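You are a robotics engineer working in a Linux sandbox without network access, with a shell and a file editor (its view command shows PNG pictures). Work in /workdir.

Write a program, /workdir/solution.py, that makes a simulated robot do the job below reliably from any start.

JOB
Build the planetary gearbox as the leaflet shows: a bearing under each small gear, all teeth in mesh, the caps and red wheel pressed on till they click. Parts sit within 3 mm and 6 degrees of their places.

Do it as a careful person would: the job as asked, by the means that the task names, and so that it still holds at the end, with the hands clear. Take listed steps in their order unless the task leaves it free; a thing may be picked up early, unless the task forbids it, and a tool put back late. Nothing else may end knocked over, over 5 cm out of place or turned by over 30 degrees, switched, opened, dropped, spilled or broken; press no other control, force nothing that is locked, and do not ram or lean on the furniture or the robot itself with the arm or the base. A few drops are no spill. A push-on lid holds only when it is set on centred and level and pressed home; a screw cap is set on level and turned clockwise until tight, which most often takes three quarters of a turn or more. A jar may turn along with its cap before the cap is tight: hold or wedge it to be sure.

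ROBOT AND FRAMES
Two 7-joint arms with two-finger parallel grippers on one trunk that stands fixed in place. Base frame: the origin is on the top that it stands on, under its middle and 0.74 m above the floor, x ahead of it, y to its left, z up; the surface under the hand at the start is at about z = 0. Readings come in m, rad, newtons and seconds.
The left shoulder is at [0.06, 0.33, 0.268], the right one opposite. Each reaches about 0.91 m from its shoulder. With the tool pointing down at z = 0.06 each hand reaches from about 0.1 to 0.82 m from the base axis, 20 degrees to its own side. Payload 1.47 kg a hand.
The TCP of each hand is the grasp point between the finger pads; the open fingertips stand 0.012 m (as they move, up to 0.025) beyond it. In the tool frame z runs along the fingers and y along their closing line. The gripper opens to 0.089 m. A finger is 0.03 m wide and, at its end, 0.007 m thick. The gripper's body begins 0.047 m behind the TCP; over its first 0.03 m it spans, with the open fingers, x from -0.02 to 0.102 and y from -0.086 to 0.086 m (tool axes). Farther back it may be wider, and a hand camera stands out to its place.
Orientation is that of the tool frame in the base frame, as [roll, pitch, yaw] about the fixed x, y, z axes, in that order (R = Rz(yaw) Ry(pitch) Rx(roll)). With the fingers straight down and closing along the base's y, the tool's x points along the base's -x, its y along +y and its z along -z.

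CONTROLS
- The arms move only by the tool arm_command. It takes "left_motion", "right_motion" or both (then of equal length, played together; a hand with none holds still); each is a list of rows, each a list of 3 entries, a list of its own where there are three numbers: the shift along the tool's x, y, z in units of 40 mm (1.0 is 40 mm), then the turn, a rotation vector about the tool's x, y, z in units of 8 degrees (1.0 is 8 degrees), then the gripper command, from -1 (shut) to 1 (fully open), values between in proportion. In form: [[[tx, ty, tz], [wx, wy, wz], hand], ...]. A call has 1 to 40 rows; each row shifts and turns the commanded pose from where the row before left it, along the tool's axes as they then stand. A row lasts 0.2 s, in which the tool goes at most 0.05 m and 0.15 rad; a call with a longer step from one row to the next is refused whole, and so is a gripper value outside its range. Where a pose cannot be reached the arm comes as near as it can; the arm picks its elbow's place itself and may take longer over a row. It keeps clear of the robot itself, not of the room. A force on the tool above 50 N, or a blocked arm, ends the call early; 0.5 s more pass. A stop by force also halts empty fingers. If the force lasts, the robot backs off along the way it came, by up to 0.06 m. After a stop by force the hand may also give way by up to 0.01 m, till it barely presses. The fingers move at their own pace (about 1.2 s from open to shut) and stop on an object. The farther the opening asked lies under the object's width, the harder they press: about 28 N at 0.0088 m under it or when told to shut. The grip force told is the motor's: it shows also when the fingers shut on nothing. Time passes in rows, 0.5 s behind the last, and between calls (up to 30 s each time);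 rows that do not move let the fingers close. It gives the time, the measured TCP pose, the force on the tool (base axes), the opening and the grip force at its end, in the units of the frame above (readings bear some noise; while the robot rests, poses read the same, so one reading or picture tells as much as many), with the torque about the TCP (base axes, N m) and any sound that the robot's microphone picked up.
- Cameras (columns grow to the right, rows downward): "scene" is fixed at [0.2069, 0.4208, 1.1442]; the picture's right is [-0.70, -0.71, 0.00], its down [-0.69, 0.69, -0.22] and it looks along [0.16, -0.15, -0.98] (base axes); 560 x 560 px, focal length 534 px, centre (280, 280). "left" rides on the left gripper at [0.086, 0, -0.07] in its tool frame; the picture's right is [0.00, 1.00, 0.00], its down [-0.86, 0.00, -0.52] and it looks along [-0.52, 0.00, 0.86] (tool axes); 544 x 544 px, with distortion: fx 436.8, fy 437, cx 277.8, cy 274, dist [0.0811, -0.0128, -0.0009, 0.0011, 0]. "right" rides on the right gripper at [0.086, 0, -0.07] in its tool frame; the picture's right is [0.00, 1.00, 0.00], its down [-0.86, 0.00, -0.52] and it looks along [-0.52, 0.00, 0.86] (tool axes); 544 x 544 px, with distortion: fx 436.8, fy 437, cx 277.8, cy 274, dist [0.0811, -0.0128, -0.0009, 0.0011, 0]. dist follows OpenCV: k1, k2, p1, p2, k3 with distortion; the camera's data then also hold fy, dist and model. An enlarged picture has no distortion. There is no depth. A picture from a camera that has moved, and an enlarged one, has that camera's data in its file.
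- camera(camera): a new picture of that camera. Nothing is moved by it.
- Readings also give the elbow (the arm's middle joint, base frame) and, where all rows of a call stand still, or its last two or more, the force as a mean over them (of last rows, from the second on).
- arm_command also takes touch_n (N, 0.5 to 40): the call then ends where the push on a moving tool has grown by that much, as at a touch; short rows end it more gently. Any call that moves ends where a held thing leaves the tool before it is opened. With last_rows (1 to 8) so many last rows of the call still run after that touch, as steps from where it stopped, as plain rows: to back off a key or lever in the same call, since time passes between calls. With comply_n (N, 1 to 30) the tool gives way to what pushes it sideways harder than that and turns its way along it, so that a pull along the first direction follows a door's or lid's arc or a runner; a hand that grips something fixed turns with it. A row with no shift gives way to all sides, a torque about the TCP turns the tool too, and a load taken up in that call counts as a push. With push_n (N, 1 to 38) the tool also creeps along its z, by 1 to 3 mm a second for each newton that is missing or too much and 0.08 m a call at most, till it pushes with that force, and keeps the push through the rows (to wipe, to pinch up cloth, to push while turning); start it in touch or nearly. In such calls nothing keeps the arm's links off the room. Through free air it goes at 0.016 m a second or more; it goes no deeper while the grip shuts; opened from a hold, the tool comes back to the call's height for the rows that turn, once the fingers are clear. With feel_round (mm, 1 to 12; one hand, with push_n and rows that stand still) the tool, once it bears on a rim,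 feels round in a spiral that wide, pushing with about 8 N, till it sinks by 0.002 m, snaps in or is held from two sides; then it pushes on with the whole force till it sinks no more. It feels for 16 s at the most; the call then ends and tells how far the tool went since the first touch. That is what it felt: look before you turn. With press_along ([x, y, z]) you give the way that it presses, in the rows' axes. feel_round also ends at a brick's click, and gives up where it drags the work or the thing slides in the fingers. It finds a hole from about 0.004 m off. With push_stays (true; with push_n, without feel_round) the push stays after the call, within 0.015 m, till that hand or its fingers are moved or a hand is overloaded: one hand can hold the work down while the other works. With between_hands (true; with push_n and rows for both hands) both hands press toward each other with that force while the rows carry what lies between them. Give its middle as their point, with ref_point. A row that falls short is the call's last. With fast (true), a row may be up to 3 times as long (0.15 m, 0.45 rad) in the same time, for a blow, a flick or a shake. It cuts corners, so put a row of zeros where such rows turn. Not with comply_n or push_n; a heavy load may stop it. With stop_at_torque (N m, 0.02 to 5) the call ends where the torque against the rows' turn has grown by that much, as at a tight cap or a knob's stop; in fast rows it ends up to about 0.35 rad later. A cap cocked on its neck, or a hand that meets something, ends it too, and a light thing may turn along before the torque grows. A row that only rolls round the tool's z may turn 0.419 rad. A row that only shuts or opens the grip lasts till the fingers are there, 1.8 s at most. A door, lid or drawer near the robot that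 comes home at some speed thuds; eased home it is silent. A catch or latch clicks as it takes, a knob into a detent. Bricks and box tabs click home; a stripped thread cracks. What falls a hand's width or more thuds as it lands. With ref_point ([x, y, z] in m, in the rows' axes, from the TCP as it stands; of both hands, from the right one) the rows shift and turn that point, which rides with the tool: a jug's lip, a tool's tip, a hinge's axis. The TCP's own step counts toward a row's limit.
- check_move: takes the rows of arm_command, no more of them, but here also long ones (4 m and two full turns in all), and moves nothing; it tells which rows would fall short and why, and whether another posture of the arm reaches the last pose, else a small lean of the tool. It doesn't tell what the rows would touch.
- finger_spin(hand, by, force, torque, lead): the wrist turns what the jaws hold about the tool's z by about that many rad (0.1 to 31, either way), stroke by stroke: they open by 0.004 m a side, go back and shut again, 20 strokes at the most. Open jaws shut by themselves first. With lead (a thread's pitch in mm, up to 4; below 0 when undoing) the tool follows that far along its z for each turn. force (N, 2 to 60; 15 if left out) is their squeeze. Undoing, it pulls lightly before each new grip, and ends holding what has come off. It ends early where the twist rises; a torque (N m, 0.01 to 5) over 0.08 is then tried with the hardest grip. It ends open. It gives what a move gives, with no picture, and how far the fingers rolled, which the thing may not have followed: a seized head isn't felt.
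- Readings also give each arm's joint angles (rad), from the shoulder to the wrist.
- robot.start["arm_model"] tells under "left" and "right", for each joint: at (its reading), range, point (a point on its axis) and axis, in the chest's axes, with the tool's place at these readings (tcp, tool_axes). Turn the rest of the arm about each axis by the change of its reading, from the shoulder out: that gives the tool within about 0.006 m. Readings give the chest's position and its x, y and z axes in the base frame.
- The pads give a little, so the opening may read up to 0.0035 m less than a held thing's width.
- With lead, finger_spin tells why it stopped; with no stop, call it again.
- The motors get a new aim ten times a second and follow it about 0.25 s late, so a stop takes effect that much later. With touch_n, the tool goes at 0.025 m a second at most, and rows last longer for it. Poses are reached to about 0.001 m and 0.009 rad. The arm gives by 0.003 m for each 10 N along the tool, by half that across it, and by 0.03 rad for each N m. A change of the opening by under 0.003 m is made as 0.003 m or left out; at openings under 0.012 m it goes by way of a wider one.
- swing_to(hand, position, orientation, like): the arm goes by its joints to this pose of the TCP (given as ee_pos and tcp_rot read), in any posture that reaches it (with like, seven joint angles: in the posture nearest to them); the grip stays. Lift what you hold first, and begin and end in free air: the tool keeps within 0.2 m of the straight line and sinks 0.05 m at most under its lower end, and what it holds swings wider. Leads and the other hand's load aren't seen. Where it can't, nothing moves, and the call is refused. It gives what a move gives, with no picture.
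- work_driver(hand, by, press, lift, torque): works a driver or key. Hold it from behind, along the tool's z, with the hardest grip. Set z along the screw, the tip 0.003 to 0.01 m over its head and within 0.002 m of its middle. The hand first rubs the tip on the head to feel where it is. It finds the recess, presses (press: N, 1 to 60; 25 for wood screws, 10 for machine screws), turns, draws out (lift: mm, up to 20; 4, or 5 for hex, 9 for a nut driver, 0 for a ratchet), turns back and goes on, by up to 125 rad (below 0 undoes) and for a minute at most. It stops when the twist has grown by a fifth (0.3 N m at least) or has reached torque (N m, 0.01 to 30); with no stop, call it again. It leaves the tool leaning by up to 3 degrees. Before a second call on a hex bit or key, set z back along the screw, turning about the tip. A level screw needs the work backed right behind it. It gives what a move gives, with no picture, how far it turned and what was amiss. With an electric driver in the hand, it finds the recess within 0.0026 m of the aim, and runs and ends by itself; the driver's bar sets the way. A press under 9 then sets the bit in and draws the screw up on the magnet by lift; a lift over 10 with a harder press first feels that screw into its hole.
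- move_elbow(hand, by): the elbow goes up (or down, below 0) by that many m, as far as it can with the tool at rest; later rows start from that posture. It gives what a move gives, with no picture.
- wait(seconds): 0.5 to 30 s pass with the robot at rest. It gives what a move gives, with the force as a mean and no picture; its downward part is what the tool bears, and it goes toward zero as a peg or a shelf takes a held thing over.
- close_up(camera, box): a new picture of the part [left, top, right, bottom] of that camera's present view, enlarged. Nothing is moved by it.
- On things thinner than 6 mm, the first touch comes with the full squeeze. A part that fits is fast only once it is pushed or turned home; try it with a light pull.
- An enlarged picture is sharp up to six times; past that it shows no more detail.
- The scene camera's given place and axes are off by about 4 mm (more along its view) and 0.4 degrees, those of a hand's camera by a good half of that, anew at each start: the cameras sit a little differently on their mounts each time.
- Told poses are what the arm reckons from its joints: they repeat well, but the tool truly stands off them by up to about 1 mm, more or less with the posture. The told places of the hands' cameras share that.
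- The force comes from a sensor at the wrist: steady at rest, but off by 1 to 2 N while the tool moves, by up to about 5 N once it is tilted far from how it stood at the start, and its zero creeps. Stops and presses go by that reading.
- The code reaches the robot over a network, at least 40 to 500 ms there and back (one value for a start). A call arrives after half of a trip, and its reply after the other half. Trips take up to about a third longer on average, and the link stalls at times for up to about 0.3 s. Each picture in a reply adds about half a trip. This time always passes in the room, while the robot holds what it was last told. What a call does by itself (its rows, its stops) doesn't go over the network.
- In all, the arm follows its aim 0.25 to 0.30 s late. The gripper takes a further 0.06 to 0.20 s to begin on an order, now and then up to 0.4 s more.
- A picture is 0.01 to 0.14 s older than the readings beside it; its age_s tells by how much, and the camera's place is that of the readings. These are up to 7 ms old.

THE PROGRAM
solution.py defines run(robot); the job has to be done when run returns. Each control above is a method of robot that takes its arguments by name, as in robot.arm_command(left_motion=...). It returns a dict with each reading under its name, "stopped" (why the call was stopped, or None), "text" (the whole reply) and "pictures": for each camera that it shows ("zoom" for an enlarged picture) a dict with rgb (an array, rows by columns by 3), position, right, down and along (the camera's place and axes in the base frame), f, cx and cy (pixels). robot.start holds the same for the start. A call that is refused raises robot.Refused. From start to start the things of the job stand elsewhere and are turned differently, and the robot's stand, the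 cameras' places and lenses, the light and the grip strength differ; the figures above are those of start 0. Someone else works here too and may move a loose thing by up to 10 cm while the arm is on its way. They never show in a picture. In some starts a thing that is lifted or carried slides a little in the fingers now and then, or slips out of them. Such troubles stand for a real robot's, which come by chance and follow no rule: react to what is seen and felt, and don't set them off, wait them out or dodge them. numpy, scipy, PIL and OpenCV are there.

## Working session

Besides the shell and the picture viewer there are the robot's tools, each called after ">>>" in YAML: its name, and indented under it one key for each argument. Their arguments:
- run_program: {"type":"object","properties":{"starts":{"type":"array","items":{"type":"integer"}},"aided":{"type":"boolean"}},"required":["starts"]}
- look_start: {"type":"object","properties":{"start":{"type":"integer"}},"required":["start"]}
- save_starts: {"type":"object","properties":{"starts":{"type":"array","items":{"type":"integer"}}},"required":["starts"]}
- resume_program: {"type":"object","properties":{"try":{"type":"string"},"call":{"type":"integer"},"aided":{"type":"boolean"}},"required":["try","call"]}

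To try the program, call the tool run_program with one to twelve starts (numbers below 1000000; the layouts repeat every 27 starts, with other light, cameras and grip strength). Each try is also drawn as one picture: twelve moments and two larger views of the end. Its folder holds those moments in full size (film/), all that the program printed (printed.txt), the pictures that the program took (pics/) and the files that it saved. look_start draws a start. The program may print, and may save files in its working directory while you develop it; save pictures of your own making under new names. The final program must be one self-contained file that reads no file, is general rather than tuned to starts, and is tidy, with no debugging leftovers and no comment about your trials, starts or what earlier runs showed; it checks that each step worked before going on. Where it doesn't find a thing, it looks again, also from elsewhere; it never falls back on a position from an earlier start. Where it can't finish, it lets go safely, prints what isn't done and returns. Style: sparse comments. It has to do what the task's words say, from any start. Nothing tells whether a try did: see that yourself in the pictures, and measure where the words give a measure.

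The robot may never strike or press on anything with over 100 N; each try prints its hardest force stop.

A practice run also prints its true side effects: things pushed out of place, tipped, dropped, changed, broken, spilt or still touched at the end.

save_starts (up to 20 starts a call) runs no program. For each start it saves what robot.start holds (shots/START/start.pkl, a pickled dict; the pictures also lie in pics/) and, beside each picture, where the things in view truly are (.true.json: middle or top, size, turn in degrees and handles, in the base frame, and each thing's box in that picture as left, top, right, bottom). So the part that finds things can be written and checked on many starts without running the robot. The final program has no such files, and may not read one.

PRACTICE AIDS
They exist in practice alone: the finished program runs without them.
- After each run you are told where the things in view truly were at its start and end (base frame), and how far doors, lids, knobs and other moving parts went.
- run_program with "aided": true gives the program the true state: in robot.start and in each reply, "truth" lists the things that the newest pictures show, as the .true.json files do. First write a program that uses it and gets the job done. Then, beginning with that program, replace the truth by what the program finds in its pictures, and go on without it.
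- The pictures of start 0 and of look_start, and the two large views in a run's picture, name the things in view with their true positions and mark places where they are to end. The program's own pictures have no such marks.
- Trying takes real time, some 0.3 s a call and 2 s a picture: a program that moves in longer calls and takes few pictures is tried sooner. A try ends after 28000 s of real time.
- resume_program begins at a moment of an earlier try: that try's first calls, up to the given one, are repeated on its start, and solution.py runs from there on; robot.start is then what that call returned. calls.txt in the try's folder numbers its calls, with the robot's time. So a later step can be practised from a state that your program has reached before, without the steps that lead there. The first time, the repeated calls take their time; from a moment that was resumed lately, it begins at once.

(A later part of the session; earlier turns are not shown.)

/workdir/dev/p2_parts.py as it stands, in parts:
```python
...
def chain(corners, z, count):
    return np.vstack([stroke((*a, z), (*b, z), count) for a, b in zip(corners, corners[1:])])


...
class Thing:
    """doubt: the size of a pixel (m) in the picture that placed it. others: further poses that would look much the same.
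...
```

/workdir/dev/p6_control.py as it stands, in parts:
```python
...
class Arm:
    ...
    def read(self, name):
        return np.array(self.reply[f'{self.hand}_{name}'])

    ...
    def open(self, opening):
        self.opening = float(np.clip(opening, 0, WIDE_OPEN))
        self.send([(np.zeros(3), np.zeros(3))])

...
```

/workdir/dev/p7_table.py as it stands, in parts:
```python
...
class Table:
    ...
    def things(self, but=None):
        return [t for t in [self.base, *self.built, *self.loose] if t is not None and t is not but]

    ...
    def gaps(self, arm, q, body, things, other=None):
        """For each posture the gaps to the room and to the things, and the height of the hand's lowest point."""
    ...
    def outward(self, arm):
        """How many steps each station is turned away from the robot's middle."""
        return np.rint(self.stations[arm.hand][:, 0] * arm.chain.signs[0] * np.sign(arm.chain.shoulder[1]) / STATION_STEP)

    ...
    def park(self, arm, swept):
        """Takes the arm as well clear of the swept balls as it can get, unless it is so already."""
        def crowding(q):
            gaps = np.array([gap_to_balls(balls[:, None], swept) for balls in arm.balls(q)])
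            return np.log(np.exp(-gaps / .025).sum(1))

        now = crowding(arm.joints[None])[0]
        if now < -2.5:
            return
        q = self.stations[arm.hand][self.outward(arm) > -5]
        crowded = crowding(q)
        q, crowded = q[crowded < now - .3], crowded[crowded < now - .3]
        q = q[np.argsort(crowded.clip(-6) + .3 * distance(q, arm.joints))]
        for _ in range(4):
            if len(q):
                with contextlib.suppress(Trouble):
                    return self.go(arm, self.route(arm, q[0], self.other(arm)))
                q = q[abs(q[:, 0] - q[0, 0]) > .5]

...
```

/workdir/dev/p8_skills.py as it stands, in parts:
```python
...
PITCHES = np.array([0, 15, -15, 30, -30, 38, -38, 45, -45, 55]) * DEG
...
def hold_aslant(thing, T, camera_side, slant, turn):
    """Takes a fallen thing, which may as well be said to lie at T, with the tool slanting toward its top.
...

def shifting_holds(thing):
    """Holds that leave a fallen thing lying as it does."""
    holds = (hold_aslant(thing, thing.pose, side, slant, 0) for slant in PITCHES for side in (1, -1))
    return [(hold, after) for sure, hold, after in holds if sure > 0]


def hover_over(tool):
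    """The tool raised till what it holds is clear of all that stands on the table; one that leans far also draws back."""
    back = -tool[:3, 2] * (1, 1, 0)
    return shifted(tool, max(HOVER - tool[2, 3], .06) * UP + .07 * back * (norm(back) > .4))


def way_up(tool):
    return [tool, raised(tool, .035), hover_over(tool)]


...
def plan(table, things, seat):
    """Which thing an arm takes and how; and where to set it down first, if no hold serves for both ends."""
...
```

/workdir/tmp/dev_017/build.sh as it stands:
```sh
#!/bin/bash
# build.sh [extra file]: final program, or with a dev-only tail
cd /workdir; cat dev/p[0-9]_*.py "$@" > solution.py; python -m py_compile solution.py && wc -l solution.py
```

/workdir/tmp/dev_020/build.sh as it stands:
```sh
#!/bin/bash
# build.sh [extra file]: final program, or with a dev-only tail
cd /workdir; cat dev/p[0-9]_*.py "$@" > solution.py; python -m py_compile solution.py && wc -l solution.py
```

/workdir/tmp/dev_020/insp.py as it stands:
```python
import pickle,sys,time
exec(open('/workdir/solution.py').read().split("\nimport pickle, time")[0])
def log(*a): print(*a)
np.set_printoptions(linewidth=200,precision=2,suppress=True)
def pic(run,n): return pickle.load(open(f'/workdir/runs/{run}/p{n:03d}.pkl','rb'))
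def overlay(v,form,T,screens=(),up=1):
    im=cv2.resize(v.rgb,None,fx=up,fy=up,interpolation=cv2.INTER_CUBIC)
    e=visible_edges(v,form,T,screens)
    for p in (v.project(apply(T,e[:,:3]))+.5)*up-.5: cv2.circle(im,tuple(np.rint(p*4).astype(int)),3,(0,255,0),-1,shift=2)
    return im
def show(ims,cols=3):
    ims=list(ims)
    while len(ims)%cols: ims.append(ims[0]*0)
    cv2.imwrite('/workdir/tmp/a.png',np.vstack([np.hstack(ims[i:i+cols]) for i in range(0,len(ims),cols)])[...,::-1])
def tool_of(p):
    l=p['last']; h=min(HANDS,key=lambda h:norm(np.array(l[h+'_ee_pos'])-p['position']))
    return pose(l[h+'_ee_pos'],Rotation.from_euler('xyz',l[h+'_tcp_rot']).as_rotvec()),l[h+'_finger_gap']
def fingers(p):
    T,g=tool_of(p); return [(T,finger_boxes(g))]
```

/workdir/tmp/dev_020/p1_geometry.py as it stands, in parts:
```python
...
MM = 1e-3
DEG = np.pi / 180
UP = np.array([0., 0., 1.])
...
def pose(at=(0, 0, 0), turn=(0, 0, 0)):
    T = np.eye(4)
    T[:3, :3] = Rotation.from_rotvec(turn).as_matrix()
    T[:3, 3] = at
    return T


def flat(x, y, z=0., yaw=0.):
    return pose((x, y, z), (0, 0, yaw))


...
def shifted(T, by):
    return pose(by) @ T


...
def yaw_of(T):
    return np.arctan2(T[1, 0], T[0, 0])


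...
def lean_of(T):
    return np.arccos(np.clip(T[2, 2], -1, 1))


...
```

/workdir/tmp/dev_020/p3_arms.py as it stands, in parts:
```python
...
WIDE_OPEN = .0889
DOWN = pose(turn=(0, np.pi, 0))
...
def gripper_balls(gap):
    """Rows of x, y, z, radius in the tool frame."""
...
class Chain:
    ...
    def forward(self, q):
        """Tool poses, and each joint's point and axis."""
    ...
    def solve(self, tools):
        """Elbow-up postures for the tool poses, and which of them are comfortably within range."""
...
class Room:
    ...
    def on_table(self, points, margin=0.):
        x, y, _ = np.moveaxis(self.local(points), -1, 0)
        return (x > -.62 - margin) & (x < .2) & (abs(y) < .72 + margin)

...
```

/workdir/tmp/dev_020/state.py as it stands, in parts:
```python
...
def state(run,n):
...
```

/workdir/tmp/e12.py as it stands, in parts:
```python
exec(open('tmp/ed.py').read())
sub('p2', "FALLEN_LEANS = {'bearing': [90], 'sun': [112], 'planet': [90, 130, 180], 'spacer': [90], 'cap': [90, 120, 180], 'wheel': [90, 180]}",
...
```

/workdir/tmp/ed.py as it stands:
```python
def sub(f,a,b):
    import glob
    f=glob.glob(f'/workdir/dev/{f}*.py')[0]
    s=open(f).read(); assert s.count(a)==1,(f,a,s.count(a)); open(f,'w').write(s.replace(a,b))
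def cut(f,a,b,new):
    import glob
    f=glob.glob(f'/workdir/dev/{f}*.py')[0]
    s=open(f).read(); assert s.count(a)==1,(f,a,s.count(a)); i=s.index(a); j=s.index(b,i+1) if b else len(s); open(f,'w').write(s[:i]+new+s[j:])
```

>>> run_program:
  starts: [136,158,141,146,150,152]
  aided: true

```text
start 136: the program ran to its end; ended at 1033 s after 514 calls; force stops 0; side effects: none; picture: runs/022_start136/film.png
truly, at the start (base frame, m): gearbox base middle [0.258, 0.246, 0.03], turned -83.0 degrees; ball bearing middle [0.467, 0.418, 0.016], turned -101.0 degrees; ball bearing middle [0.459, 0.378, 0.016], turned -101.0 degrees; ball bearing middle [0.452, 0.339, 0.016], turned -101.0 degrees; ball bearing middle [0.444, 0.3, 0.016], turned -101.0 degrees; sun gear middle [0.359, 0.39, 0.025], turned 102.0 degrees; planet gear middle [0.396, 0.578, 0.013], turned 18.0 degrees; planet gear middle [0.157, 0.563, 0.013], turned -92.0 degrees; planet gear middle [0.105, 0.649, 0.013], turned -141.0 degrees; ring gear middle [0.2, 0.435, 0.008], turned -108.0 degrees; spacer middle [0.376, 0.193, 0.015], turned 125.0 degrees; spacer middle [0.094, -0.01, 0.015], turned 64.0 degrees; spacer middle [0.398, 0.064, 0.015], turned 74.0 degrees; spacer middle [0.366, 0.115, 0.015], turned 13.0 degrees; cover frame middle [0.224, 0.052, 0.014], turned -79.0 degrees; locking cap middle [0.358, -0.089, 0.008], turned -65.0 degrees
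truly, at the end (base frame, m): 
cap:3 planet:0 planet:0 cap:2 bearing:0 sun:1 wheel:1 spacer:1

start 158: the program ran to its end; ended at 2440 s after 1240 calls; force stops 0; side effects: gb knob on the floor; picture: runs/022_start158/film.png
truly, at the start (base frame, m): gearbox base middle [0.382, 0.099, 0.03], turned 11.0 degrees; ball bearing middle [0.522, -0.151, 0.016], turned 141.0 degrees; ball bearing middle [0.491, -0.126, 0.016], turned 141.0 degrees; ball bearing middle [0.459, -0.101, 0.016], turned 141.0 degrees; ball bearing middle [0.428, -0.076, 0.016], turned 141.0 degrees; sun gear middle [0.598, -0.097, 0.025], turned -152.0 degrees; planet gear middle [0.596, 0.284, 0.013], turned -36.0 degrees; planet gear middle [0.739, 0.095, 0.013], turned -124.0 degrees; planet gear middle [0.707, -0.074, 0.013], turned -80.0 degrees; ring gear middle [0.561, 0.065, 0.008], turned 99.0 degrees; spacer middle [0.067, -0.137, 0.015], turned 11.0 degrees; spacer middle [0.064, 0.228, 0.015], turned -49.0 degrees; spacer middle [0.054, -0.206, 0.015], turned 103.0 degrees; spacer middle [-0.038, 0.092, 0.015], turned 38.0 degrees; cover frame middle [0.197, 0.013, 0.014], turned -177.0 degrees; locking cap middle [0.186, -0.097, 0.008], turned -149.0 degrees
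truly, at the end (base frame, m): gearbox base middle [0.382, 0.099, 0.03], turned 11.0 degrees; ball bearing middle [0.522, -0.152, 0.016], turned 141.0 degrees; ball bearing middle [0.491, -0.126, 0.016], turned 141.0 degrees; ball bearing middle [0.459, -0.101, 0.016], turned 141.0 degrees; ball bearing middle [0.435, 0.269, 0.004], turned -160.0 degrees; sun gear middle [0.544, 0.204, 0.025], turned 61.0 degrees; planet gear middle [0.739, 0.095, 0.013], turned -124.0 degrees; planet gear middle [0.658, -0.023, 0.013], turned 54.0 degrees; ring gear middle [0.561, 0.065, 0.008], turned 99.0 degrees; spacer middle [0.352, -0.146, 0.015], turned 52.0 degrees; spacer middle [0.064, 0.228, 0.015], turned -49.0 degrees; spacer middle [0.054, -0.206, 0.015], turned 103.0 degrees; spacer middle [-0.038, 0.092, 0.015], turned 38.0 degrees; cover frame middle [0.197, 0.013, 0.014], turned -177.0 degrees; locking cap middle [0.563, -0.076, 0.008], turned -172.0 degrees; locking cap middle [0.08, 0.015, 0.008], turned 115.0 degrees
planet:0 spacer:1 sun:1 bearing:0 wheel:None planet:0 cap:1 cap:0

start 141: the program ran to its end; ended at 2944 s after 1349 calls; force stops 0; side effects: none; picture: runs/022_start141/film.png
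truly, at the start (base frame, m): gearbox base middle [0.272, 0.265, 0.03], turned -87.0 degrees; ball bearing middle [0.408, 0.549, 0.016], turned -90.0 degrees; ball bearing middle [0.407, 0.509, 0.016], turned -90.0 degrees; ball bearing middle [0.407, 0.469, 0.016], turned -90.0 degrees; ball bearing middle [0.407, 0.429, 0.016], turned -90.0 degrees; sun gear middle [0.064, 0.452, 0.025], turned -31.0 degrees; planet gear middle [0.289, 0.591, 0.013], turned 167.0 degrees; planet gear middle [0.108, 0.548, 0.013], turned 43.0 degrees; ring gear middle [0.28, 0.471, 0.008], turned -96.0 degrees; spacer middle [0.021, 0.172, 0.015], turned 112.0 degrees; spacer middle [0.401, 0.21, 0.015], turned -125.0 degrees; spacer middle [0.533, 0.05, 0.015], turned -80.0 degrees; cover frame middle [0.246, 0.031, 0.011], turned 100.0 degrees; locking cap middle [0.401, 0.01, 0.008], turned -119.0 degrees; locking cap middle [0.396, 0.073, 0.008], turned -31.0 degrees; locking cap middle [0.3, -0.095, 0.008], turned 39.0 degrees
truly, at the end (base frame, m): 
bearing:0 spacer:1 cap:1 wheel:None cap:2 sun:1 planet:1 planet:1

start 146: the program ran to its end; ended at 1866 s after 808 calls; force stops 0; side effects: none; picture: runs/022_start146/film.png
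truly, at the start (base frame, m): gearbox base middle [0.327, 0.341, 0.03], turned 130.0 degrees; ball bearing middle [0.598, 0.327, 0.016], turned -131.0 degrees; ball bearing middle [0.572, 0.297, 0.016], turned -131.0 degrees; ball bearing middle [0.546, 0.267, 0.016], turned -131.0 degrees; ball bearing middle [0.52, 0.236, 0.016], turned -131.0 degrees; sun gear middle [0.374, 0.505, 0.025], turned 120.0 degrees; planet gear middle [0.531, 0.625, 0.013], turned 129.0 degrees; planet gear middle [0.402, 0.181, 0.013], turned 119.0 degrees; planet gear middle [0.645, 0.36, 0.013], turned 47.0 degrees; ring gear middle [0.495, 0.425, 0.008], turned -127.0 degrees; spacer middle [0.181, 0.0, 0.015], turned -8.0 degrees; spacer middle [0.259, -0.025, 0.015], turned 145.0 degrees; spacer middle [0.4, 0.08, 0.015], turned -78.0 degrees; spacer middle [0.003, 0.119, 0.015], turned -23.0 degrees; cover frame middle [0.224, 0.177, 0.013], turned -129.0 degrees; locking cap middle [0.074, -0.101, 0.008], turned -168.0 degrees
truly, at the end (base frame, m): gearbox base middle [0.327, 0.341, 0.03], turned 130.0 degrees; ball bearing middle [0.641, 0.396, 0.004], turned 158.0 degrees; ball bearing middle [0.572, 0.297, 0.016], turned -131.0 degrees; ball bearing middle [0.546, 0.267, 0.016], turned -131.0 degrees; ball bearing middle [0.52, 0.236, 0.016], turned -131.0 degrees; sun gear middle [0.377, 0.529, 0.025], turned -57.0 degrees; planet gear middle [0.569, 0.685, 0.013], turned 123.0 degrees; planet gear middle [0.429, 0.532, 0.013], turned 90.0 degrees; planet gear middle [0.246, 0.51, 0.013], turned 138.0 degrees; ring gear middle [0.495, 0.425, 0.008], turned -128.0 degrees; spacer middle [0.181, 0.0, 0.015], turned -8.0 degrees; spacer middle [0.299, 0.572, 0.015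], turned -69.0 degrees; spacer middle [0.315, -0.077, 0.015], turned -157.0 degrees; spacer middle [0.003, 0.119, 0.015], turned -23.0 degrees; cover frame middle [0.224, 0.177, 0.013], turned -129.0 degrees; locking cap middle [0.074, -0.101, 0.008], turned -168.0 degrees
planet:0 sun:11 spacer:1 cap:1 wheel:1 bearing:0 planet:0 cap:3

start 150: the program ran to its end; ended at 1192 s after 584 calls; force stops 0; side effects: gb cap1 on the floor; picture: runs/022_start150/film.png
truly, at the start (base frame, m): gearbox base middle [0.357, -0.23, 0.03], turned 37.0 degrees; ball bearing middle [0.304, 0.088, 0.016], turned -29.0 degrees; ball bearing middle [0.339, 0.069, 0.016], turned -29.0 degrees; ball bearing middle [0.374, 0.05, 0.016], turned -29.0 degrees; ball bearing middle [0.409, 0.03, 0.016], turned -29.0 degrees; sun gear middle [0.105, -0.012, 0.025], turned 39.0 degrees; planet gear middle [0.197, 0.132, 0.013], turned -106.0 degrees; planet gear middle [0.284, -0.034, 0.013], turned 60.0 degrees; planet gear middle [0.166, 0.063, 0.013], turned 38.0 degrees; ring gear middle [0.207, -0.125, 0.008], turned -44.0 degrees; spacer middle [0.512, -0.545, 0.015], turned -136.0 degrees; spacer middle [0.645, -0.48, 0.015], turned 85.0 degrees; spacer middle [0.762, -0.255, 0.015], turned 73.0 degrees; spacer middle [0.51, -0.178, 0.015], turned 123.0 degrees; cover frame middle [0.528, -0.322, 0.011], turned -49.0 degrees; locking cap middle [0.597, -0.405, 0.008], turned -47.0 degrees
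truly, at the end (base frame, m): gearbox base middle [0.357, -0.23, 0.03], turned 37.0 degrees; ball bearing middle [0.381, -0.055, 0.004], turned -30.0 degrees; ball bearing middle [0.339, 0.069, 0.016], turned -29.0 degrees; ball bearing middle [0.374, 0.05, 0.016], turned -29.0 degrees; ball bearing middle [-0.037, -0.132, 0.004], turned -180.0 degrees; sun gear middle [0.08, -0.111, 0.025], turned -1.0 degrees; planet gear middle [0.197, 0.132, 0.013], turned -106.0 degrees; planet gear middle [0.453, -0.045, 0.013], turned -174.0 degrees; planet gear middle [0.214, 0.009, 0.013], turned -110.0 degrees; ring gear middle [0.207, -0.125, 0.008], turned -44.0 degrees; spacer middle [0.512, -0.545, 0.015], turned -136.0 degrees; spacer middle [0.645, -0.48, 0.015], turned 85.0 degrees; spacer middle [0.762, -0.255, 0.015], turned 73.0 degrees; spacer middle [0.504, -0.132, 0.015], turned -163.0 degrees; cover frame middle [0.528, -0.322, 0.011], turned -49.0 degrees; locking cap middle [0.376, -0.408, 0.008], turned -47.0 degrees
spacer:2 bearing:0 planet:1 sun:3 cap:0 cap:2 wheel:0 planet:0

start 152: the program ran to its end; ended at 1115 s after 515 calls; force stops 0; side effects: gb cap2 on the floor; picture: runs/022_start152/film.png
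truly, at the start (base frame, m): gearbox base middle [0.215, 0.043, 0.03], turned -6.0 degrees; ball bearing middle [0.387, 0.333, 0.016], turned -90.0 degrees; ball bearing middle [0.387, 0.293, 0.016], turned -90.0 degrees; ball bearing middle [0.388, 0.253, 0.016], turned -90.0 degrees; ball bearing middle [0.388, 0.213, 0.016], turned -90.0 degrees; sun gear middle [0.476, 0.418, 0.025], turned -55.0 degrees; planet gear middle [0.247, 0.537, 0.013], turned -170.0 degrees; planet gear middle [0.32, 0.418, 0.013], turned -170.0 degrees; ring gear middle [0.212, 0.233, 0.008], turned -73.0 degrees; spacer middle [0.308, -0.3, 0.015], turned -26.0 degrees; spacer middle [0.063, -0.058, 0.015], turned -71.0 degrees; spacer middle [0.193, -0.074, 0.015], turned -157.0 degrees; spacer middle [0.337, -0.395, 0.015], turned 70.0 degrees; cover frame middle [0.314, -0.15, 0.014], turned -74.0 degrees; locking cap middle [0.146, -0.183, 0.008], turned 46.0 degrees; locking cap middle [0.181, -0.137, 0.008], turned 150.0 degrees
truly, at the end (base frame, m): 
planet:0 sun:1 cap:0 bearing:0 spacer:1 cap:3 planet:0 wheel:1
```

```bash
cd /workdir; grep -c BUG runs/022_*/log.txt; echo; awk '/---- wheel 0/{f=1} /RESULT wheel/{if(f)exit} f' runs/022_start141/log.txt | grep -v "travel:\|REFUSED" | cut -c1-130 | head -50; echo; awk '/---- sun 0/{f=1} /RESULT sun/{if(f)exit} f' runs/022_start146/log.txt | grep -v "travel:\|REFUSED\| base \[" | cut -c1-130 | head -70
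```

```text
runs/022_start136/log.txt:0
runs/022_start141/log.txt:0
runs/022_start146/log.txt:0
runs/022_start150/log.txt:0
runs/022_start152/log.txt:0
runs/022_start158/log.txt:0

[209 445s p53] ---- wheel 0
[209 445s p53] plan left [483.02,58.61,9.00] False pitch 30.00 lean 0.00
[213 449s p55] hole 0.13
[213 449s p55] measured wheel [482.07,59.63,9.40] axis -111.51 lean 0.15 n 1 q 0.98
[216 457s p55] closed 33.20 [0.20,0.64,0.60] [-0.30,0.80,0.10]
[219 466s p55] INJECT wheel [322.75,-38.42,76.92] 86.00
[222 471s p55] LOST wheel [322.60,-38.20,106.90]
[223 474s p55] ---- wheel 0
[228 488s p58] hole 0.91
[228 488s p58] measured wheel [306.84,-35.79,15.15] axis 74.29 lean 156.89 n 23 q 0.86
[228 488s p58] plan left [306.88,-35.95,14.75] True pitch 15.00 lean 156.89
[232 512s p60] hole 0.80
[232 512s p60] measured wheel [306.35,-36.19,14.88] axis 74.45 lean 156.90 n 1 q 0.86
[235 520s p60] closed 33.20 [-0.09,0.01,-0.62] [-0.40,-0.20,-0.50]
[239 527s p61] in hand [-0.01,-0.14,0.29] [0.29,0.43,-0.10] ray 0.21 q 0.87
[241 534s p61] set down 0.45 drop 0.00 lean 93.57
[244 539s p61] ---- wheel 1
[247 545s p63] hole 0.89
[247 545s p63] measured wheel [420.86,88.32,16.89] axis 73.88 lean 89.94 n 4 q 0.91
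[247 545s p63] plan left [421.02,88.40,16.51] True pitch 15.00 lean 89.94
[251 554s p65] hole 0.23
[251 554s p65] measured wheel [420.67,88.06,16.63] axis 73.85 lean 89.92 n 1 q 0.91
[254 563s p65] closed 33.60 [0.49,-0.06,-0.11] [-0.40,-0.40,-0.20]
[256 569s p65] STOP swing_to stopped (left hand): the held thing left the tool; the commanded pose is now the measured one
[256 569s p65] TROUBLE the wheel has slipped out
[256 569s p65] LOST wheel [458.60,-4.50,184.60]
[256 569s p65] ---- wheel 2
[411 905s p108] TROUBLE no wheel is to be seen
[411 905s p108] ---- wheel 3
[489 1065s p132] TROUBLE no wheel is to be seen
[489 1065s p132] ---- wheel 4
[559 1215s p155] TROUBLE no wheel is to be seen
[559 1215s p155] ---- wheel 5
[629 1374s p178] TROUBLE no wheel is to be seen
[629 1374s p178] ---- wheel 6
[698 1518s p200] TROUBLE no wheel is to be seen
[698 1518s p200] ---- wheel 7
[777 1694s p224] TROUBLE no wheel is to be seen
[777 1694s p224] ---- wheel 8
[853 1852s p248] TROUBLE no wheel is to be seen
[853 1852s p248] ---- wheel 9
[938 2023s p272] TROUBLE no wheel is to be seen
[938 2023s p272] ---- wheel 10
[1006 2169s p295] TROUBLE no wheel is to be seen
[1006 2169s p295] ---- wheel 11
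[1087 2355s p317] TROUBLE no wheel is to be seen

[103 222s p30] ---- sun 0
[103 222s p30] plan left [374.64,505.33,25.00] False pitch 30.00 lean 0.00
[107 225s p32] measured sun [374.83,504.08,24.87] axis 150.57 lean 0.11 n 1 q 0.97
[110 235s p32] closed 22.90 [0.38,-0.63,-1.43] [0.10,-0.10,0.80]
[114 246s p32] INJECT sun [450.70,535.91,105.95] 86.00
[117 250s p32] LOST sun [450.40,536.00,135.60]
[117 250s p32] ---- sun 0
[122 255s p35] measured sun [434.75,473.53,14.13] axis 28.07 lean 111.28 n 1 q 0.93
[122 255s p35] TROUBLE there is no way to bring the sun to its place
[122 255s p35] ---- sun 1
[155 340s p43] measured sun [435.03,473.54,14.34] axis 28.11 lean 111.25 n 1 q 0.93
[155 340s p43] TROUBLE there is no way to bring the sun to its place
[155 340s p43] ---- sun 2
[171 380s p47] measured sun [435.29,473.49,14.07] axis 28.12 lean 111.03 n 1 q 0.87
[171 380s p47] TROUBLE there is no way to bring the sun to its place
[171 380s p47] ---- sun 3
[263 608s p68] measured sun [434.96,473.50,14.24] axis 28.09 lean 111.25 n 1 q 0.93
[263 608s p68] TROUBLE there is no way to bring the sun to its place
[263 608s p68] ---- sun 4
[268 624s p71] measured sun [435.06,473.85,14.95] axis 27.91 lean 111.89 n 1 q 0.88
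[268 624s p71] TROUBLE there is no way to bring the sun to its place
[268 624s p71] ---- sun 5
[336 797s p87] measured sun [435.44,473.35,14.48] axis 28.17 lean 111.24 n 4 q 0.92
[336 797s p87] TROUBLE there is no way to bring the sun to its place
[336 797s p87] ---- sun 6
[341 820s p90] measured sun [435.05,473.66,14.26] axis 28.17 lean 111.21 n 2 q 0.87
[341 820s p90] TROUBLE there is no way to bring the sun to its place
[341 820s p90] ---- sun 7
[346 839s p93] measured sun [434.85,473.83,14.74] axis 27.94 lean 111.89 n 1 q 0.90
[346 839s p93] TROUBLE there is no way to bring the sun to its place
[346 839s p93] ---- sun 8
[351 856s p96] measured sun [434.76,473.35,14.20] axis 28.09 lean 111.26 n 1 q 0.93
[351 856s p96] TROUBLE there is no way to bring the sun to its place
[351 856s p96] ---- sun 9
[387 935s p104] measured sun [435.66,473.41,15.92] axis 28.40 lean 113.56 n 15 q 0.83
[387 935s p104] plan left [435.26,473.32,14.85] True pitch 0.00 lean 113.56
[391 970s p106] measured sun [435.61,473.62,15.99] axis 28.33 lean 113.35 n 1 q 0.79
[394 980s p106] closed 40.30 [0.37,-0.34,1.42] [0.20,-0.70,3.00]
[397 985s p107] in hand [-0.60,-0.28,0.71] [2.97,1.79,-0.78] ray 0.94 q 0.89
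[399 992s p107] set down -0.49 drop 0.00 lean 111.72
[402 997s p107] ---- sun 10
[407 1008s p110] measured sun [349.87,534.39,14.30] axis 29.55 lean 111.25 n 1 q 0.94
[407 1008s p110] plan left [349.81,534.42,14.45] True pitch 38.00 lean 111.25
[411 1015s p112] measured sun [349.27,533.80,14.03] axis 29.56 lean 111.24 n 1 q 0.94
[414 1026s p112] closed 39.90 [-0.11,-0.21,0.37] [-0.30,0.00,0.70]
[417 1034s p113] in hand [0.27,0.06,0.73] [0.20,-0.22,-0.53] ray 0.37 q 0.94
[419 1041s p113] set down -0.43 drop 0.00 lean 17.48
[422 1047s p113] ---- sun 11
[427 1053s p116] measured sun [401.73,611.61,25.13] axis -133.63 lean 0.06 n 1 q 0.97
[427 1053s p116] plan left [401.73,611.61,25.13] False pitch 0.06 lean 0.06
[431 1059s p118] measured sun [402.03,611.64,25.10] axis -131.59 lean 0.09 n 1 q 0.97
[434 1068s p118] closed 22.90 [-0.51,-0.42,-0.74] [-0.20,-0.30,0.00]
```

```bash
cd /workdir && grep -A3 "INJECT wheel" runs/022_start158/log.txt | cut -c1-130; for s in 150 152; do grep -A7 "INJECT cap" runs/022_start$s/log.txt | grep -v "travel:" | cut -c1-130; echo; done
```

```text
[255 509s p62] INJECT wheel [413.22,257.68,110.89] 86.00
[258 512s p62] LOST wheel [413.20,257.70,141.20]
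[258 512s p62] ---- wheel 0
[379 765s p101] TROUBLE no wheel is to be seen
[381 793s p83] INJECT cap [-297.12,459.96,184.56] 30.00
[384 801s p83] LOST cap [-296.90,459.90,214.00]
[384 801s p83] ---- cap 0
[388 808s p84] base [0.30,0.57,0.15] [0.04,-0.38,-4.30] z 0.15 q 0.80
[412 858s p90] plan right [596.03,-405.42,8.00] False pitch 0.00 lean 0.00
[416 862s p92] measured cap [597.09,-404.41,8.22] axis 172.79 lean 0.35 n 1 q 0.94
[419 869s p92] closed 17.60 [0.33,0.10,-0.22] [0.20,0.00,-0.10]
[420 871s p92] RESULT cap 0
--
[437 904s p95] INJECT cap [409.85,-518.34,74.48] 86.00
[440 908s p95] LOST cap [410.30,-518.10,104.60]
[441 911s p95] ---- cap 0
[460 948s p103] measured cap [448.55,-647.38,9.65] axis 125.78 lean 85.79 n 29 q 0.80
[460 948s p103] plan right [448.61,-647.34,9.48] True pitch 0.00 lean 85.79
[464 963s p105] measured cap [448.84,-647.37,9.21] axis 125.62 lean 86.39 n 1 q 0.81
[467 970s p105] closed 18.00 [-0.22,-0.12,-0.19] [0.40,0.20,0.00]
[470 975s p106] in hand [0.67,0.24,0.18] [-0.00,0.29,0.00] ray -0.31 q 0.87

[161 350s p40] INJECT cap [381.42,580.20,92.25] 86.00
[164 354s p40] LOST cap [381.60,580.40,122.30]
[164 354s p40] ---- cap 0
[177 381s p46] plan left [180.65,-137.55,8.00] False pitch 0.00 lean 0.00
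[181 386s p48] measured cap [181.60,-136.72,8.38] axis 126.57 lean 0.16 n 1 q 0.95
[184 394s p48] closed 18.00 [0.13,0.48,-0.28] [0.60,0.10,0.40]
[185 397s p48] RESULT cap 0
[187 399s p49] in hand [0.23,-0.40,0.66] [0.27,-0.35,-0.00] ray 0.32 q 0.82
--
[305 650s p73] INJECT cap [354.91,-272.46,83.49] 86.00
[308 655s p73] LOST cap [355.10,-272.90,114.00]
[309 658s p73] ---- cap 0
[332 702s p81] measured cap [441.02,-296.47,9.86] axis -166.12 lean 86.15 n 29 q 0.83
[332 702s p81] plan left [440.93,-296.32,9.43] True pitch 30.00 lean 86.15
[343 736s p83] measured cap [440.50,-294.96,9.09] axis -166.02 lean 86.77 n 5 q 0.74
[346 745s p83] closed 17.50 [-0.16,0.69,-0.48] [1.40,-0.20,0.30]
[350 753s p84] in hand [1.91,0.59,-0.79] [0.42,-1.17,0.63] ray -1.83 q 0.89
```

View /workdir/runs/022_start141/film.png

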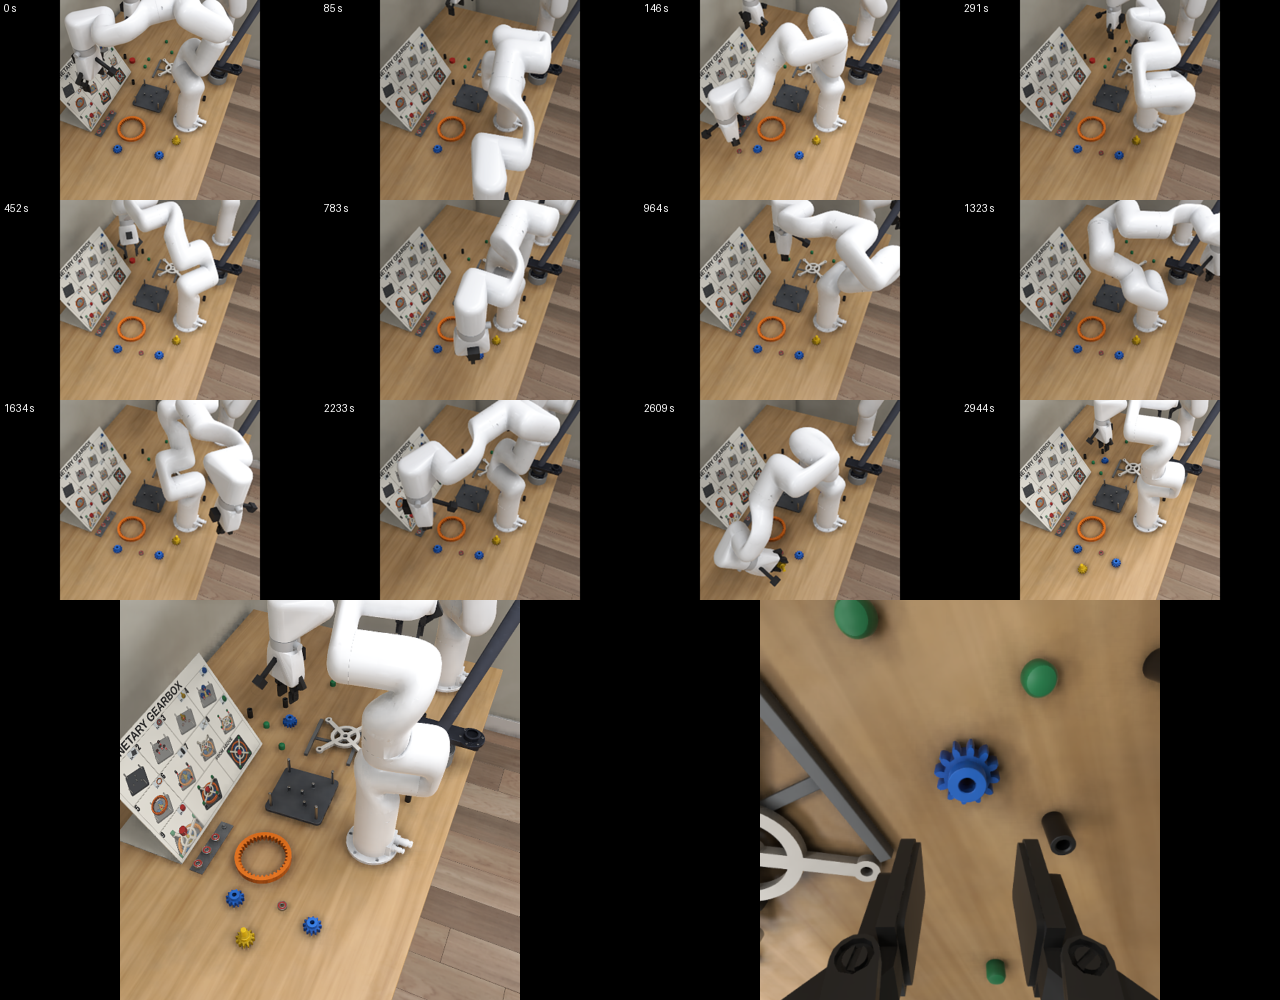

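```bash
cd /workdir && export OMP_NUM_THREADS=1 OPENBLAS_NUM_THREADS=1 && cat > tmp/t52.py <<'EOF'
exec(open('dev/state.py').read())
for n in range(64,330):
    try: p=pic('022_start141',n)
    except FileNotFoundError: break
    for t in p.get('truth') or []:
        if 'wheel' in t['name'] and n<135: print(n, {k:v for k,v in t.items() if k not in ('name','size')})
T=state('022_start141',256); print('leaflet',T.room.leaflet[:3,3],yaw_of(T.room.leaflet)/DEG)
T=state('022_start146',122)
sun=Thing('sun',flat(0,0,0,28.1*DEG)@pose(turn=(0,111.25*DEG,0))); sun.pose=shifted(sun.pose,np.array([435,473.5,14.3])*MM-sun.middle); T.loose.append(sun)
for name,f in (('right',righting_holds),('shift',shifting_holds)):
    for hold,after in f(sun):
        arm=T.arms[0]
        tools=hold.tools(sun.pose); q,fine=arm.chain.solve([x for t in tools for x in way_up(t)])
        out=[]
        for slack in (.013,.007):
            body=gripper_balls(min(hold.width+slack,WIDE_OPEN))
            r,th,_=T.gaps(arm,q,body,T.things(sun)); fl=T.gaps(arm,q,body[body[:,2]<-.02],[])[2]; out.append(np.round(th*1000,1))
        print(name,arm.hand,'slant %.0f'%(lean_of(tools[0]@DOWN)/DEG),fine,np.round(r*1000),out,np.round(fl[0]*1000))
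EOF
python tmp/t52.py
```

```text
leaflet [0.45 0.35 0.  ] 1.0
right left slant 38 [ True  True  True] [102. 137. 191.] [array([  -6.3,   23.8, 1000. ]), array([  -7.8,   23.1, 1000. ])] 17.0
right left slant 38 [False False False] [102. 137. 191.] [array([  -6.3,   23.8, 1000. ]), array([  -7.8,   23.1, 1000. ])] 38.0
right left slant 55 [ True  True  True] [ 69. 104. 159.] [array([  -7.9,   24.6, 1000. ]), array([  -7.5,   24.1, 1000. ])] -21.0
right left slant 55 [False False False] [ 68. 103. 159.] [array([  -7.6,   23.8, 1000. ]), array([  -7.9,   23.3, 1000. ])] 27.0
right left slant 30 [ True  True  True] [117. 152. 203.] [array([  -5.8,   27.2, 1000. ]), array([  -6.7,   26.5, 1000. ])] 38.0
right left slant 30 [False False False] [115. 150. 203.] [array([  -5.8,   25.3, 1000. ]), array([  -6.7,   24.5, 1000. ])] 41.0
shift left slant 0 [ True  True  True] [141. 176. 216.] [array([  -0.5,   34.5, 1000. ]), array([  -1.4,   33.6, 1000. ])] 51.0
shift left slant 0 [False False False] [141. 176. 205.] [array([  -0.5,   34.5, 1000. ]), array([  -1.4,   33.6, 1000. ])] 51.0
shift left slant 15 [ True  True  True] [137. 172. 218.] [array([  -1.7,   33.3, 1000. ]), array([  -2.6,   32.4, 1000. ])] 51.0
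shift left slant 15 [False False False] [133. 168. 218.] [array([  -4.1,   29.6, 1000. ]), array([  -5.2,   28.8, 1000. ])] 47.0
shift left slant 15 [False False  True] [133. 147. 148.] [array([  -0.6,   32.3, 1000. ]), array([  -0.9,   32. , 1000. ])] 47.0
shift left slant 15 [False False False] [137. 160. 161.] [array([  -0.7,   33.4, 1000. ]), array([  -0.6,   32.8, 1000. ])] 51.0
shift left slant 30 [ True  True  True] [122. 157. 203.] [array([  -2.8,   32.2, 1000. ]), array([  -3.5,   31.5, 1000. ])] 43.0
shift left slant 30 [False False False] [115. 150. 203.] [array([  -5.8,   25.3, 1000. ]), array([  -6.7,   24.5, 1000. ])] 41.0
shift left slant 30 [False False False] [115. 122.  57.] [array([-1.4, 27.6, 60.7]), array([-0.5, 27.5, 59.1])] 41.0
shift left slant 30 [False False False] [122. 134.  69.] [array([-1. , 26.9, 69. ]), array([-0.9, 26.9, 67.6])] 43.0
shift left slant 38 [ True  True  True] [110. 145. 191.] [array([  -3.2,   31.8, 1000. ]), array([  -3.2,   31.1, 1000. ])] 25.0
shift left slant 38 [False False False] [102. 137. 191.] [array([  -6.3,   23.8, 1000. ]), array([  -7.8,   23.1, 1000. ])] 38.0
shift left slant 38 [False False False] [93. 93. 12.] [array([-1.3, 25.6, 38.6]), array([-1.1, 25.4, 36.9])] 38.0
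shift left slant 38 [False False False] [103. 103.  61.] [array([-1.5, 17. , 57.7]), array([-1. , 17. , 57.7])] 25.0
shift left slant 45 [ True  True  True] [ 97. 132. 179.] [array([  -3.5,   31.5, 1000. ]), array([  -2.8,   30.9, 1000. ])] 9.0
shift left slant 45 [False False False] [ 89. 124. 179.] [array([  -7.2,   23.7, 1000. ]), array([  -7.9,   23.1, 1000. ])] 35.0
shift left slant 45 [False False False] [ 72.  72. -24.] [array([-6.3, 23.4, 31. ]), array([-6.3, 23.4, 29. ])] 35.0
shift left slant 45 [ True  True False] [ 79.  79. -21.] [array([-2.4, 12.2, 32.2]), array([-2.4, 12.2, 29.7])] 9.0
shift left slant 55 [ True  True  True] [ 75. 110. 159.] [array([  -3.9,   31.1, 1000. ]), array([  -2.1,   30.7, 1000. ])] -15.0
shift left slant 55 [False False False] [ 68. 103. 159.] [array([  -7.6,   23.8, 1000. ]), array([  -7.9,   23.3, 1000. ])] 27.0
```

```bash
cd /workdir && export OMP_NUM_THREADS=1 OPENBLAS_NUM_THREADS=1 && cat > tmp/e13.py <<'EOF'
exec(open('tmp/ed.py').read())
cut('p8', 'def shifting_holds(', 'def hover_over(', '''def shifting_holds(thing):
    """Holds that leave a fallen thing lying as it does; the shallow ones serve where it lies against another."""
    found = [hold_aslant(thing, thing.pose, side, slant, 0) for slant in PITCHES for side in (1, -1)]
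    return [(replace(hold, tool=hold.tool @ pose(-back * UP), at=hold.at + back * UP), after)
            for back in (0, .004) for sure, hold, after in found if sure > back + MM]


''')
sub('p7', '''        q = self.stations[arm.hand][self.outward(arm) > -5]
''', '''        q = self.stations[arm.hand][self.outward(arm) > -5]
        if arm.load:
            q = q[self.room.on_table(arm.chain.forward(q)[0][:, :3, 3], -.05)]
''')
EOF
python tmp/e13.py && dev/build.sh dev/e_log.py && cat > tmp/t53.py <<'EOF'
exec(open('dev/state.py').read())
for run,n,kind,mid,ax,lean in (('022_start146',122,'sun',[435,473.5,14.3],28.1,111.25),('020_start131',201,'cap',[552.17,149.62,9.3],41,86.2)):
    T=state(run,n)
    sun=Thing(kind,flat(0,0,0,ax*DEG)@pose(turn=(0,lean*DEG,0))); sun.pose=shifted(sun.pose,np.array(mid)*MM-sun.middle); T.loose.append(sun)
    t=time.time()
    try:
        r=plan(T,[sun],T.base.pose); print(run,round(time.time()-t,1), r[1].hand, lean_of(r[3]@DOWN)/DEG, r[2].at, Thing(kind,r[4]).middle, lean_of(r[4])/DEG)
    except Trouble as e: print(run,e,time.time()-t)
EOF
python tmp/t53.py
```

```text
2220 solution.py
022_start146 0.4 left 0.0 [0.01 0.   0.02] [0.35 0.53 0.02] 111.25
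020_start131 there is no way to bring the cap to its place 1.7513201236724854
```

```bash
cd /workdir; ls; ls dev; wc -l dev/p*.py solution.py; cat dev/final.py; cat dev/build.sh; cat dev/e_log.py; ls runs | tail -30
```

```text
__pycache__
dev
pics
runs
shots
solution.py
start0
tmp
build.sh
cam.py
colours.py
dims.py
dims2.py
e_drop.py
e_log.py
e_probe.py
e_right.py
e_survey.py
final.py
insp.py
leaf.pkl
mont.py
p1_geometry.py
p2_parts.py
p3_arms.py
p4_views.py
p5_finding.py
p6_control.py
p7_table.py
p8_skills.py
p9_job.py
replay.py
state.py
x0.py
x1.py
   103 dev/p1_geometry.py
   205 dev/p2_parts.py
   192 dev/p3_arms.py
   191 dev/p4_views.py
   186 dev/p5_finding.py
   142 dev/p6_control.py
   341 dev/p7_table.py
   542 dev/p8_skills.py
   246 dev/p9_job.py
  2220 solution.py
  4368 total
"""Writes solution.py without the log calls."""
import glob, re
s = ''.join(open(f).read() for f in sorted(glob.glob('/workdir/dev/p[0-9]_*.py')))
s = re.sub(r'^ *log\(.*\)\n', '', s, flags=re.M)
s = s.replace("            except Trouble as trouble:\n                arm.check_load()", "            except Trouble:\n                arm.check_load()")
open('/workdir/solution.py', 'w').write(s)
#!/bin/bash
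# build.sh [extra file]: final program, or with a dev-only tail
cd /workdir; cat dev/p[0-9]_*.py "$@" > solution.py; python -m py_compile solution.py && wc -l solution.py


import pickle, time
_PRINT = 1
_log, _pics, _t0, _state = open('log.txt', 'w'), [], time.time(), {'clock': 0, 'calls': 0, 'truth': []}


def log(*items):
    text = ' '.join(np.array2string(np.asarray(i), precision=2, suppress_small=True, separator=',', floatmode='fixed').replace(' ', '')
                    if isinstance(i, (float, np.ndarray, np.floating)) else str(i) for i in items)
    _log.write(f"[{_state['calls']} {_state['clock']:.0f}s p{len(_pics)}] {text}\n")
    _log.flush()
    if 'TROUBLE' in text:
        if not isinstance(items[-1], Trouble):
            import traceback
            _log.write('BUG ' + traceback.format_exc())
            _state['bugs'] = _state.get('bugs', 0) + 1
            if _state['bugs'] < 2:
                print('BUG', text[:80])
        _state['n'] = _state.get('n', 0) + 1
        if _state['n'] < _PRINT:
            print(_state['calls'], text[8:70])
        t = _state.get('table')
        if t is not None and _state['n'] < 30:
            pickle.dump(dict(leaflet=t.room.leaflet, bare=t.bare, barred=t.barred, dropped=t.dropped, wood=t.wood,
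                             things=[[(x.kind, x.pose) for x in xs if x] for xs in ([t.base], t.built, t.loose)],
                             arms=[(a.joints, a.gap, a.mount, a.load and (a.load.kind, a.load.pose)) for a in t.arms]),
                        open(f"t{_state['calls']}.pkl", 'wb'))


_prepare = prepare


def prepare(table):
    _state['table'] = table
    _prepare(table)


class _Spy:
    def __init__(self, robot):
        self._robot = robot
        self.start, self.Refused = robot.start, robot.Refused

    def __getattr__(self, name):
        def call(**k):
            _state['all'] = _state.get('all', 0) + 1
            if _state['all'] > 2200 or time.time() - _t0 > 4500:
                log('BUDGET')
                raise SystemExit('budget')
            r = getattr(self._robot, name)(**k)
            _state['calls'] += 1
            _state['clock'] = r.get('clock', _state['clock'])
            for picture in (r.get('pictures') or {}).values():
                _pics.append(_state['calls'])
                pickle.dump(dict(picture, truth=r.get('truth'), last=_state.get('last')), open(f'p{len(_pics):03d}.pkl', 'wb'))
            if name in ('arm_command', 'swing_to'):
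                _state['last'] = {key: v for key, v in r.items() if key not in ('pictures', 'truth')}
                if r['stopped'] and 'as much as was asked' not in r['stopped']:
                    log('STOP', name, r['stopped'])
            return r
        return call


_run = run


def run(robot):
    pickle.dump(robot.start, open('start.pkl', 'wb'))
    try:
        _run(_Spy(robot))
    finally:
        log('end', round(time.time() - _t0))
019_start133
019_start134
019_start136
019_start140
019_start143
019_start158
020_start131
020_start134
020_start136
020_start140
020_start155
020_start158
021_start162
021_start163
021_start167
021_start170
021_start173
021_start175
021_start182
021_start185
021_start187
021_start188
021_start212
021_start215
022_start136
022_start141
022_start146
022_start150
022_start152
022_start158
```

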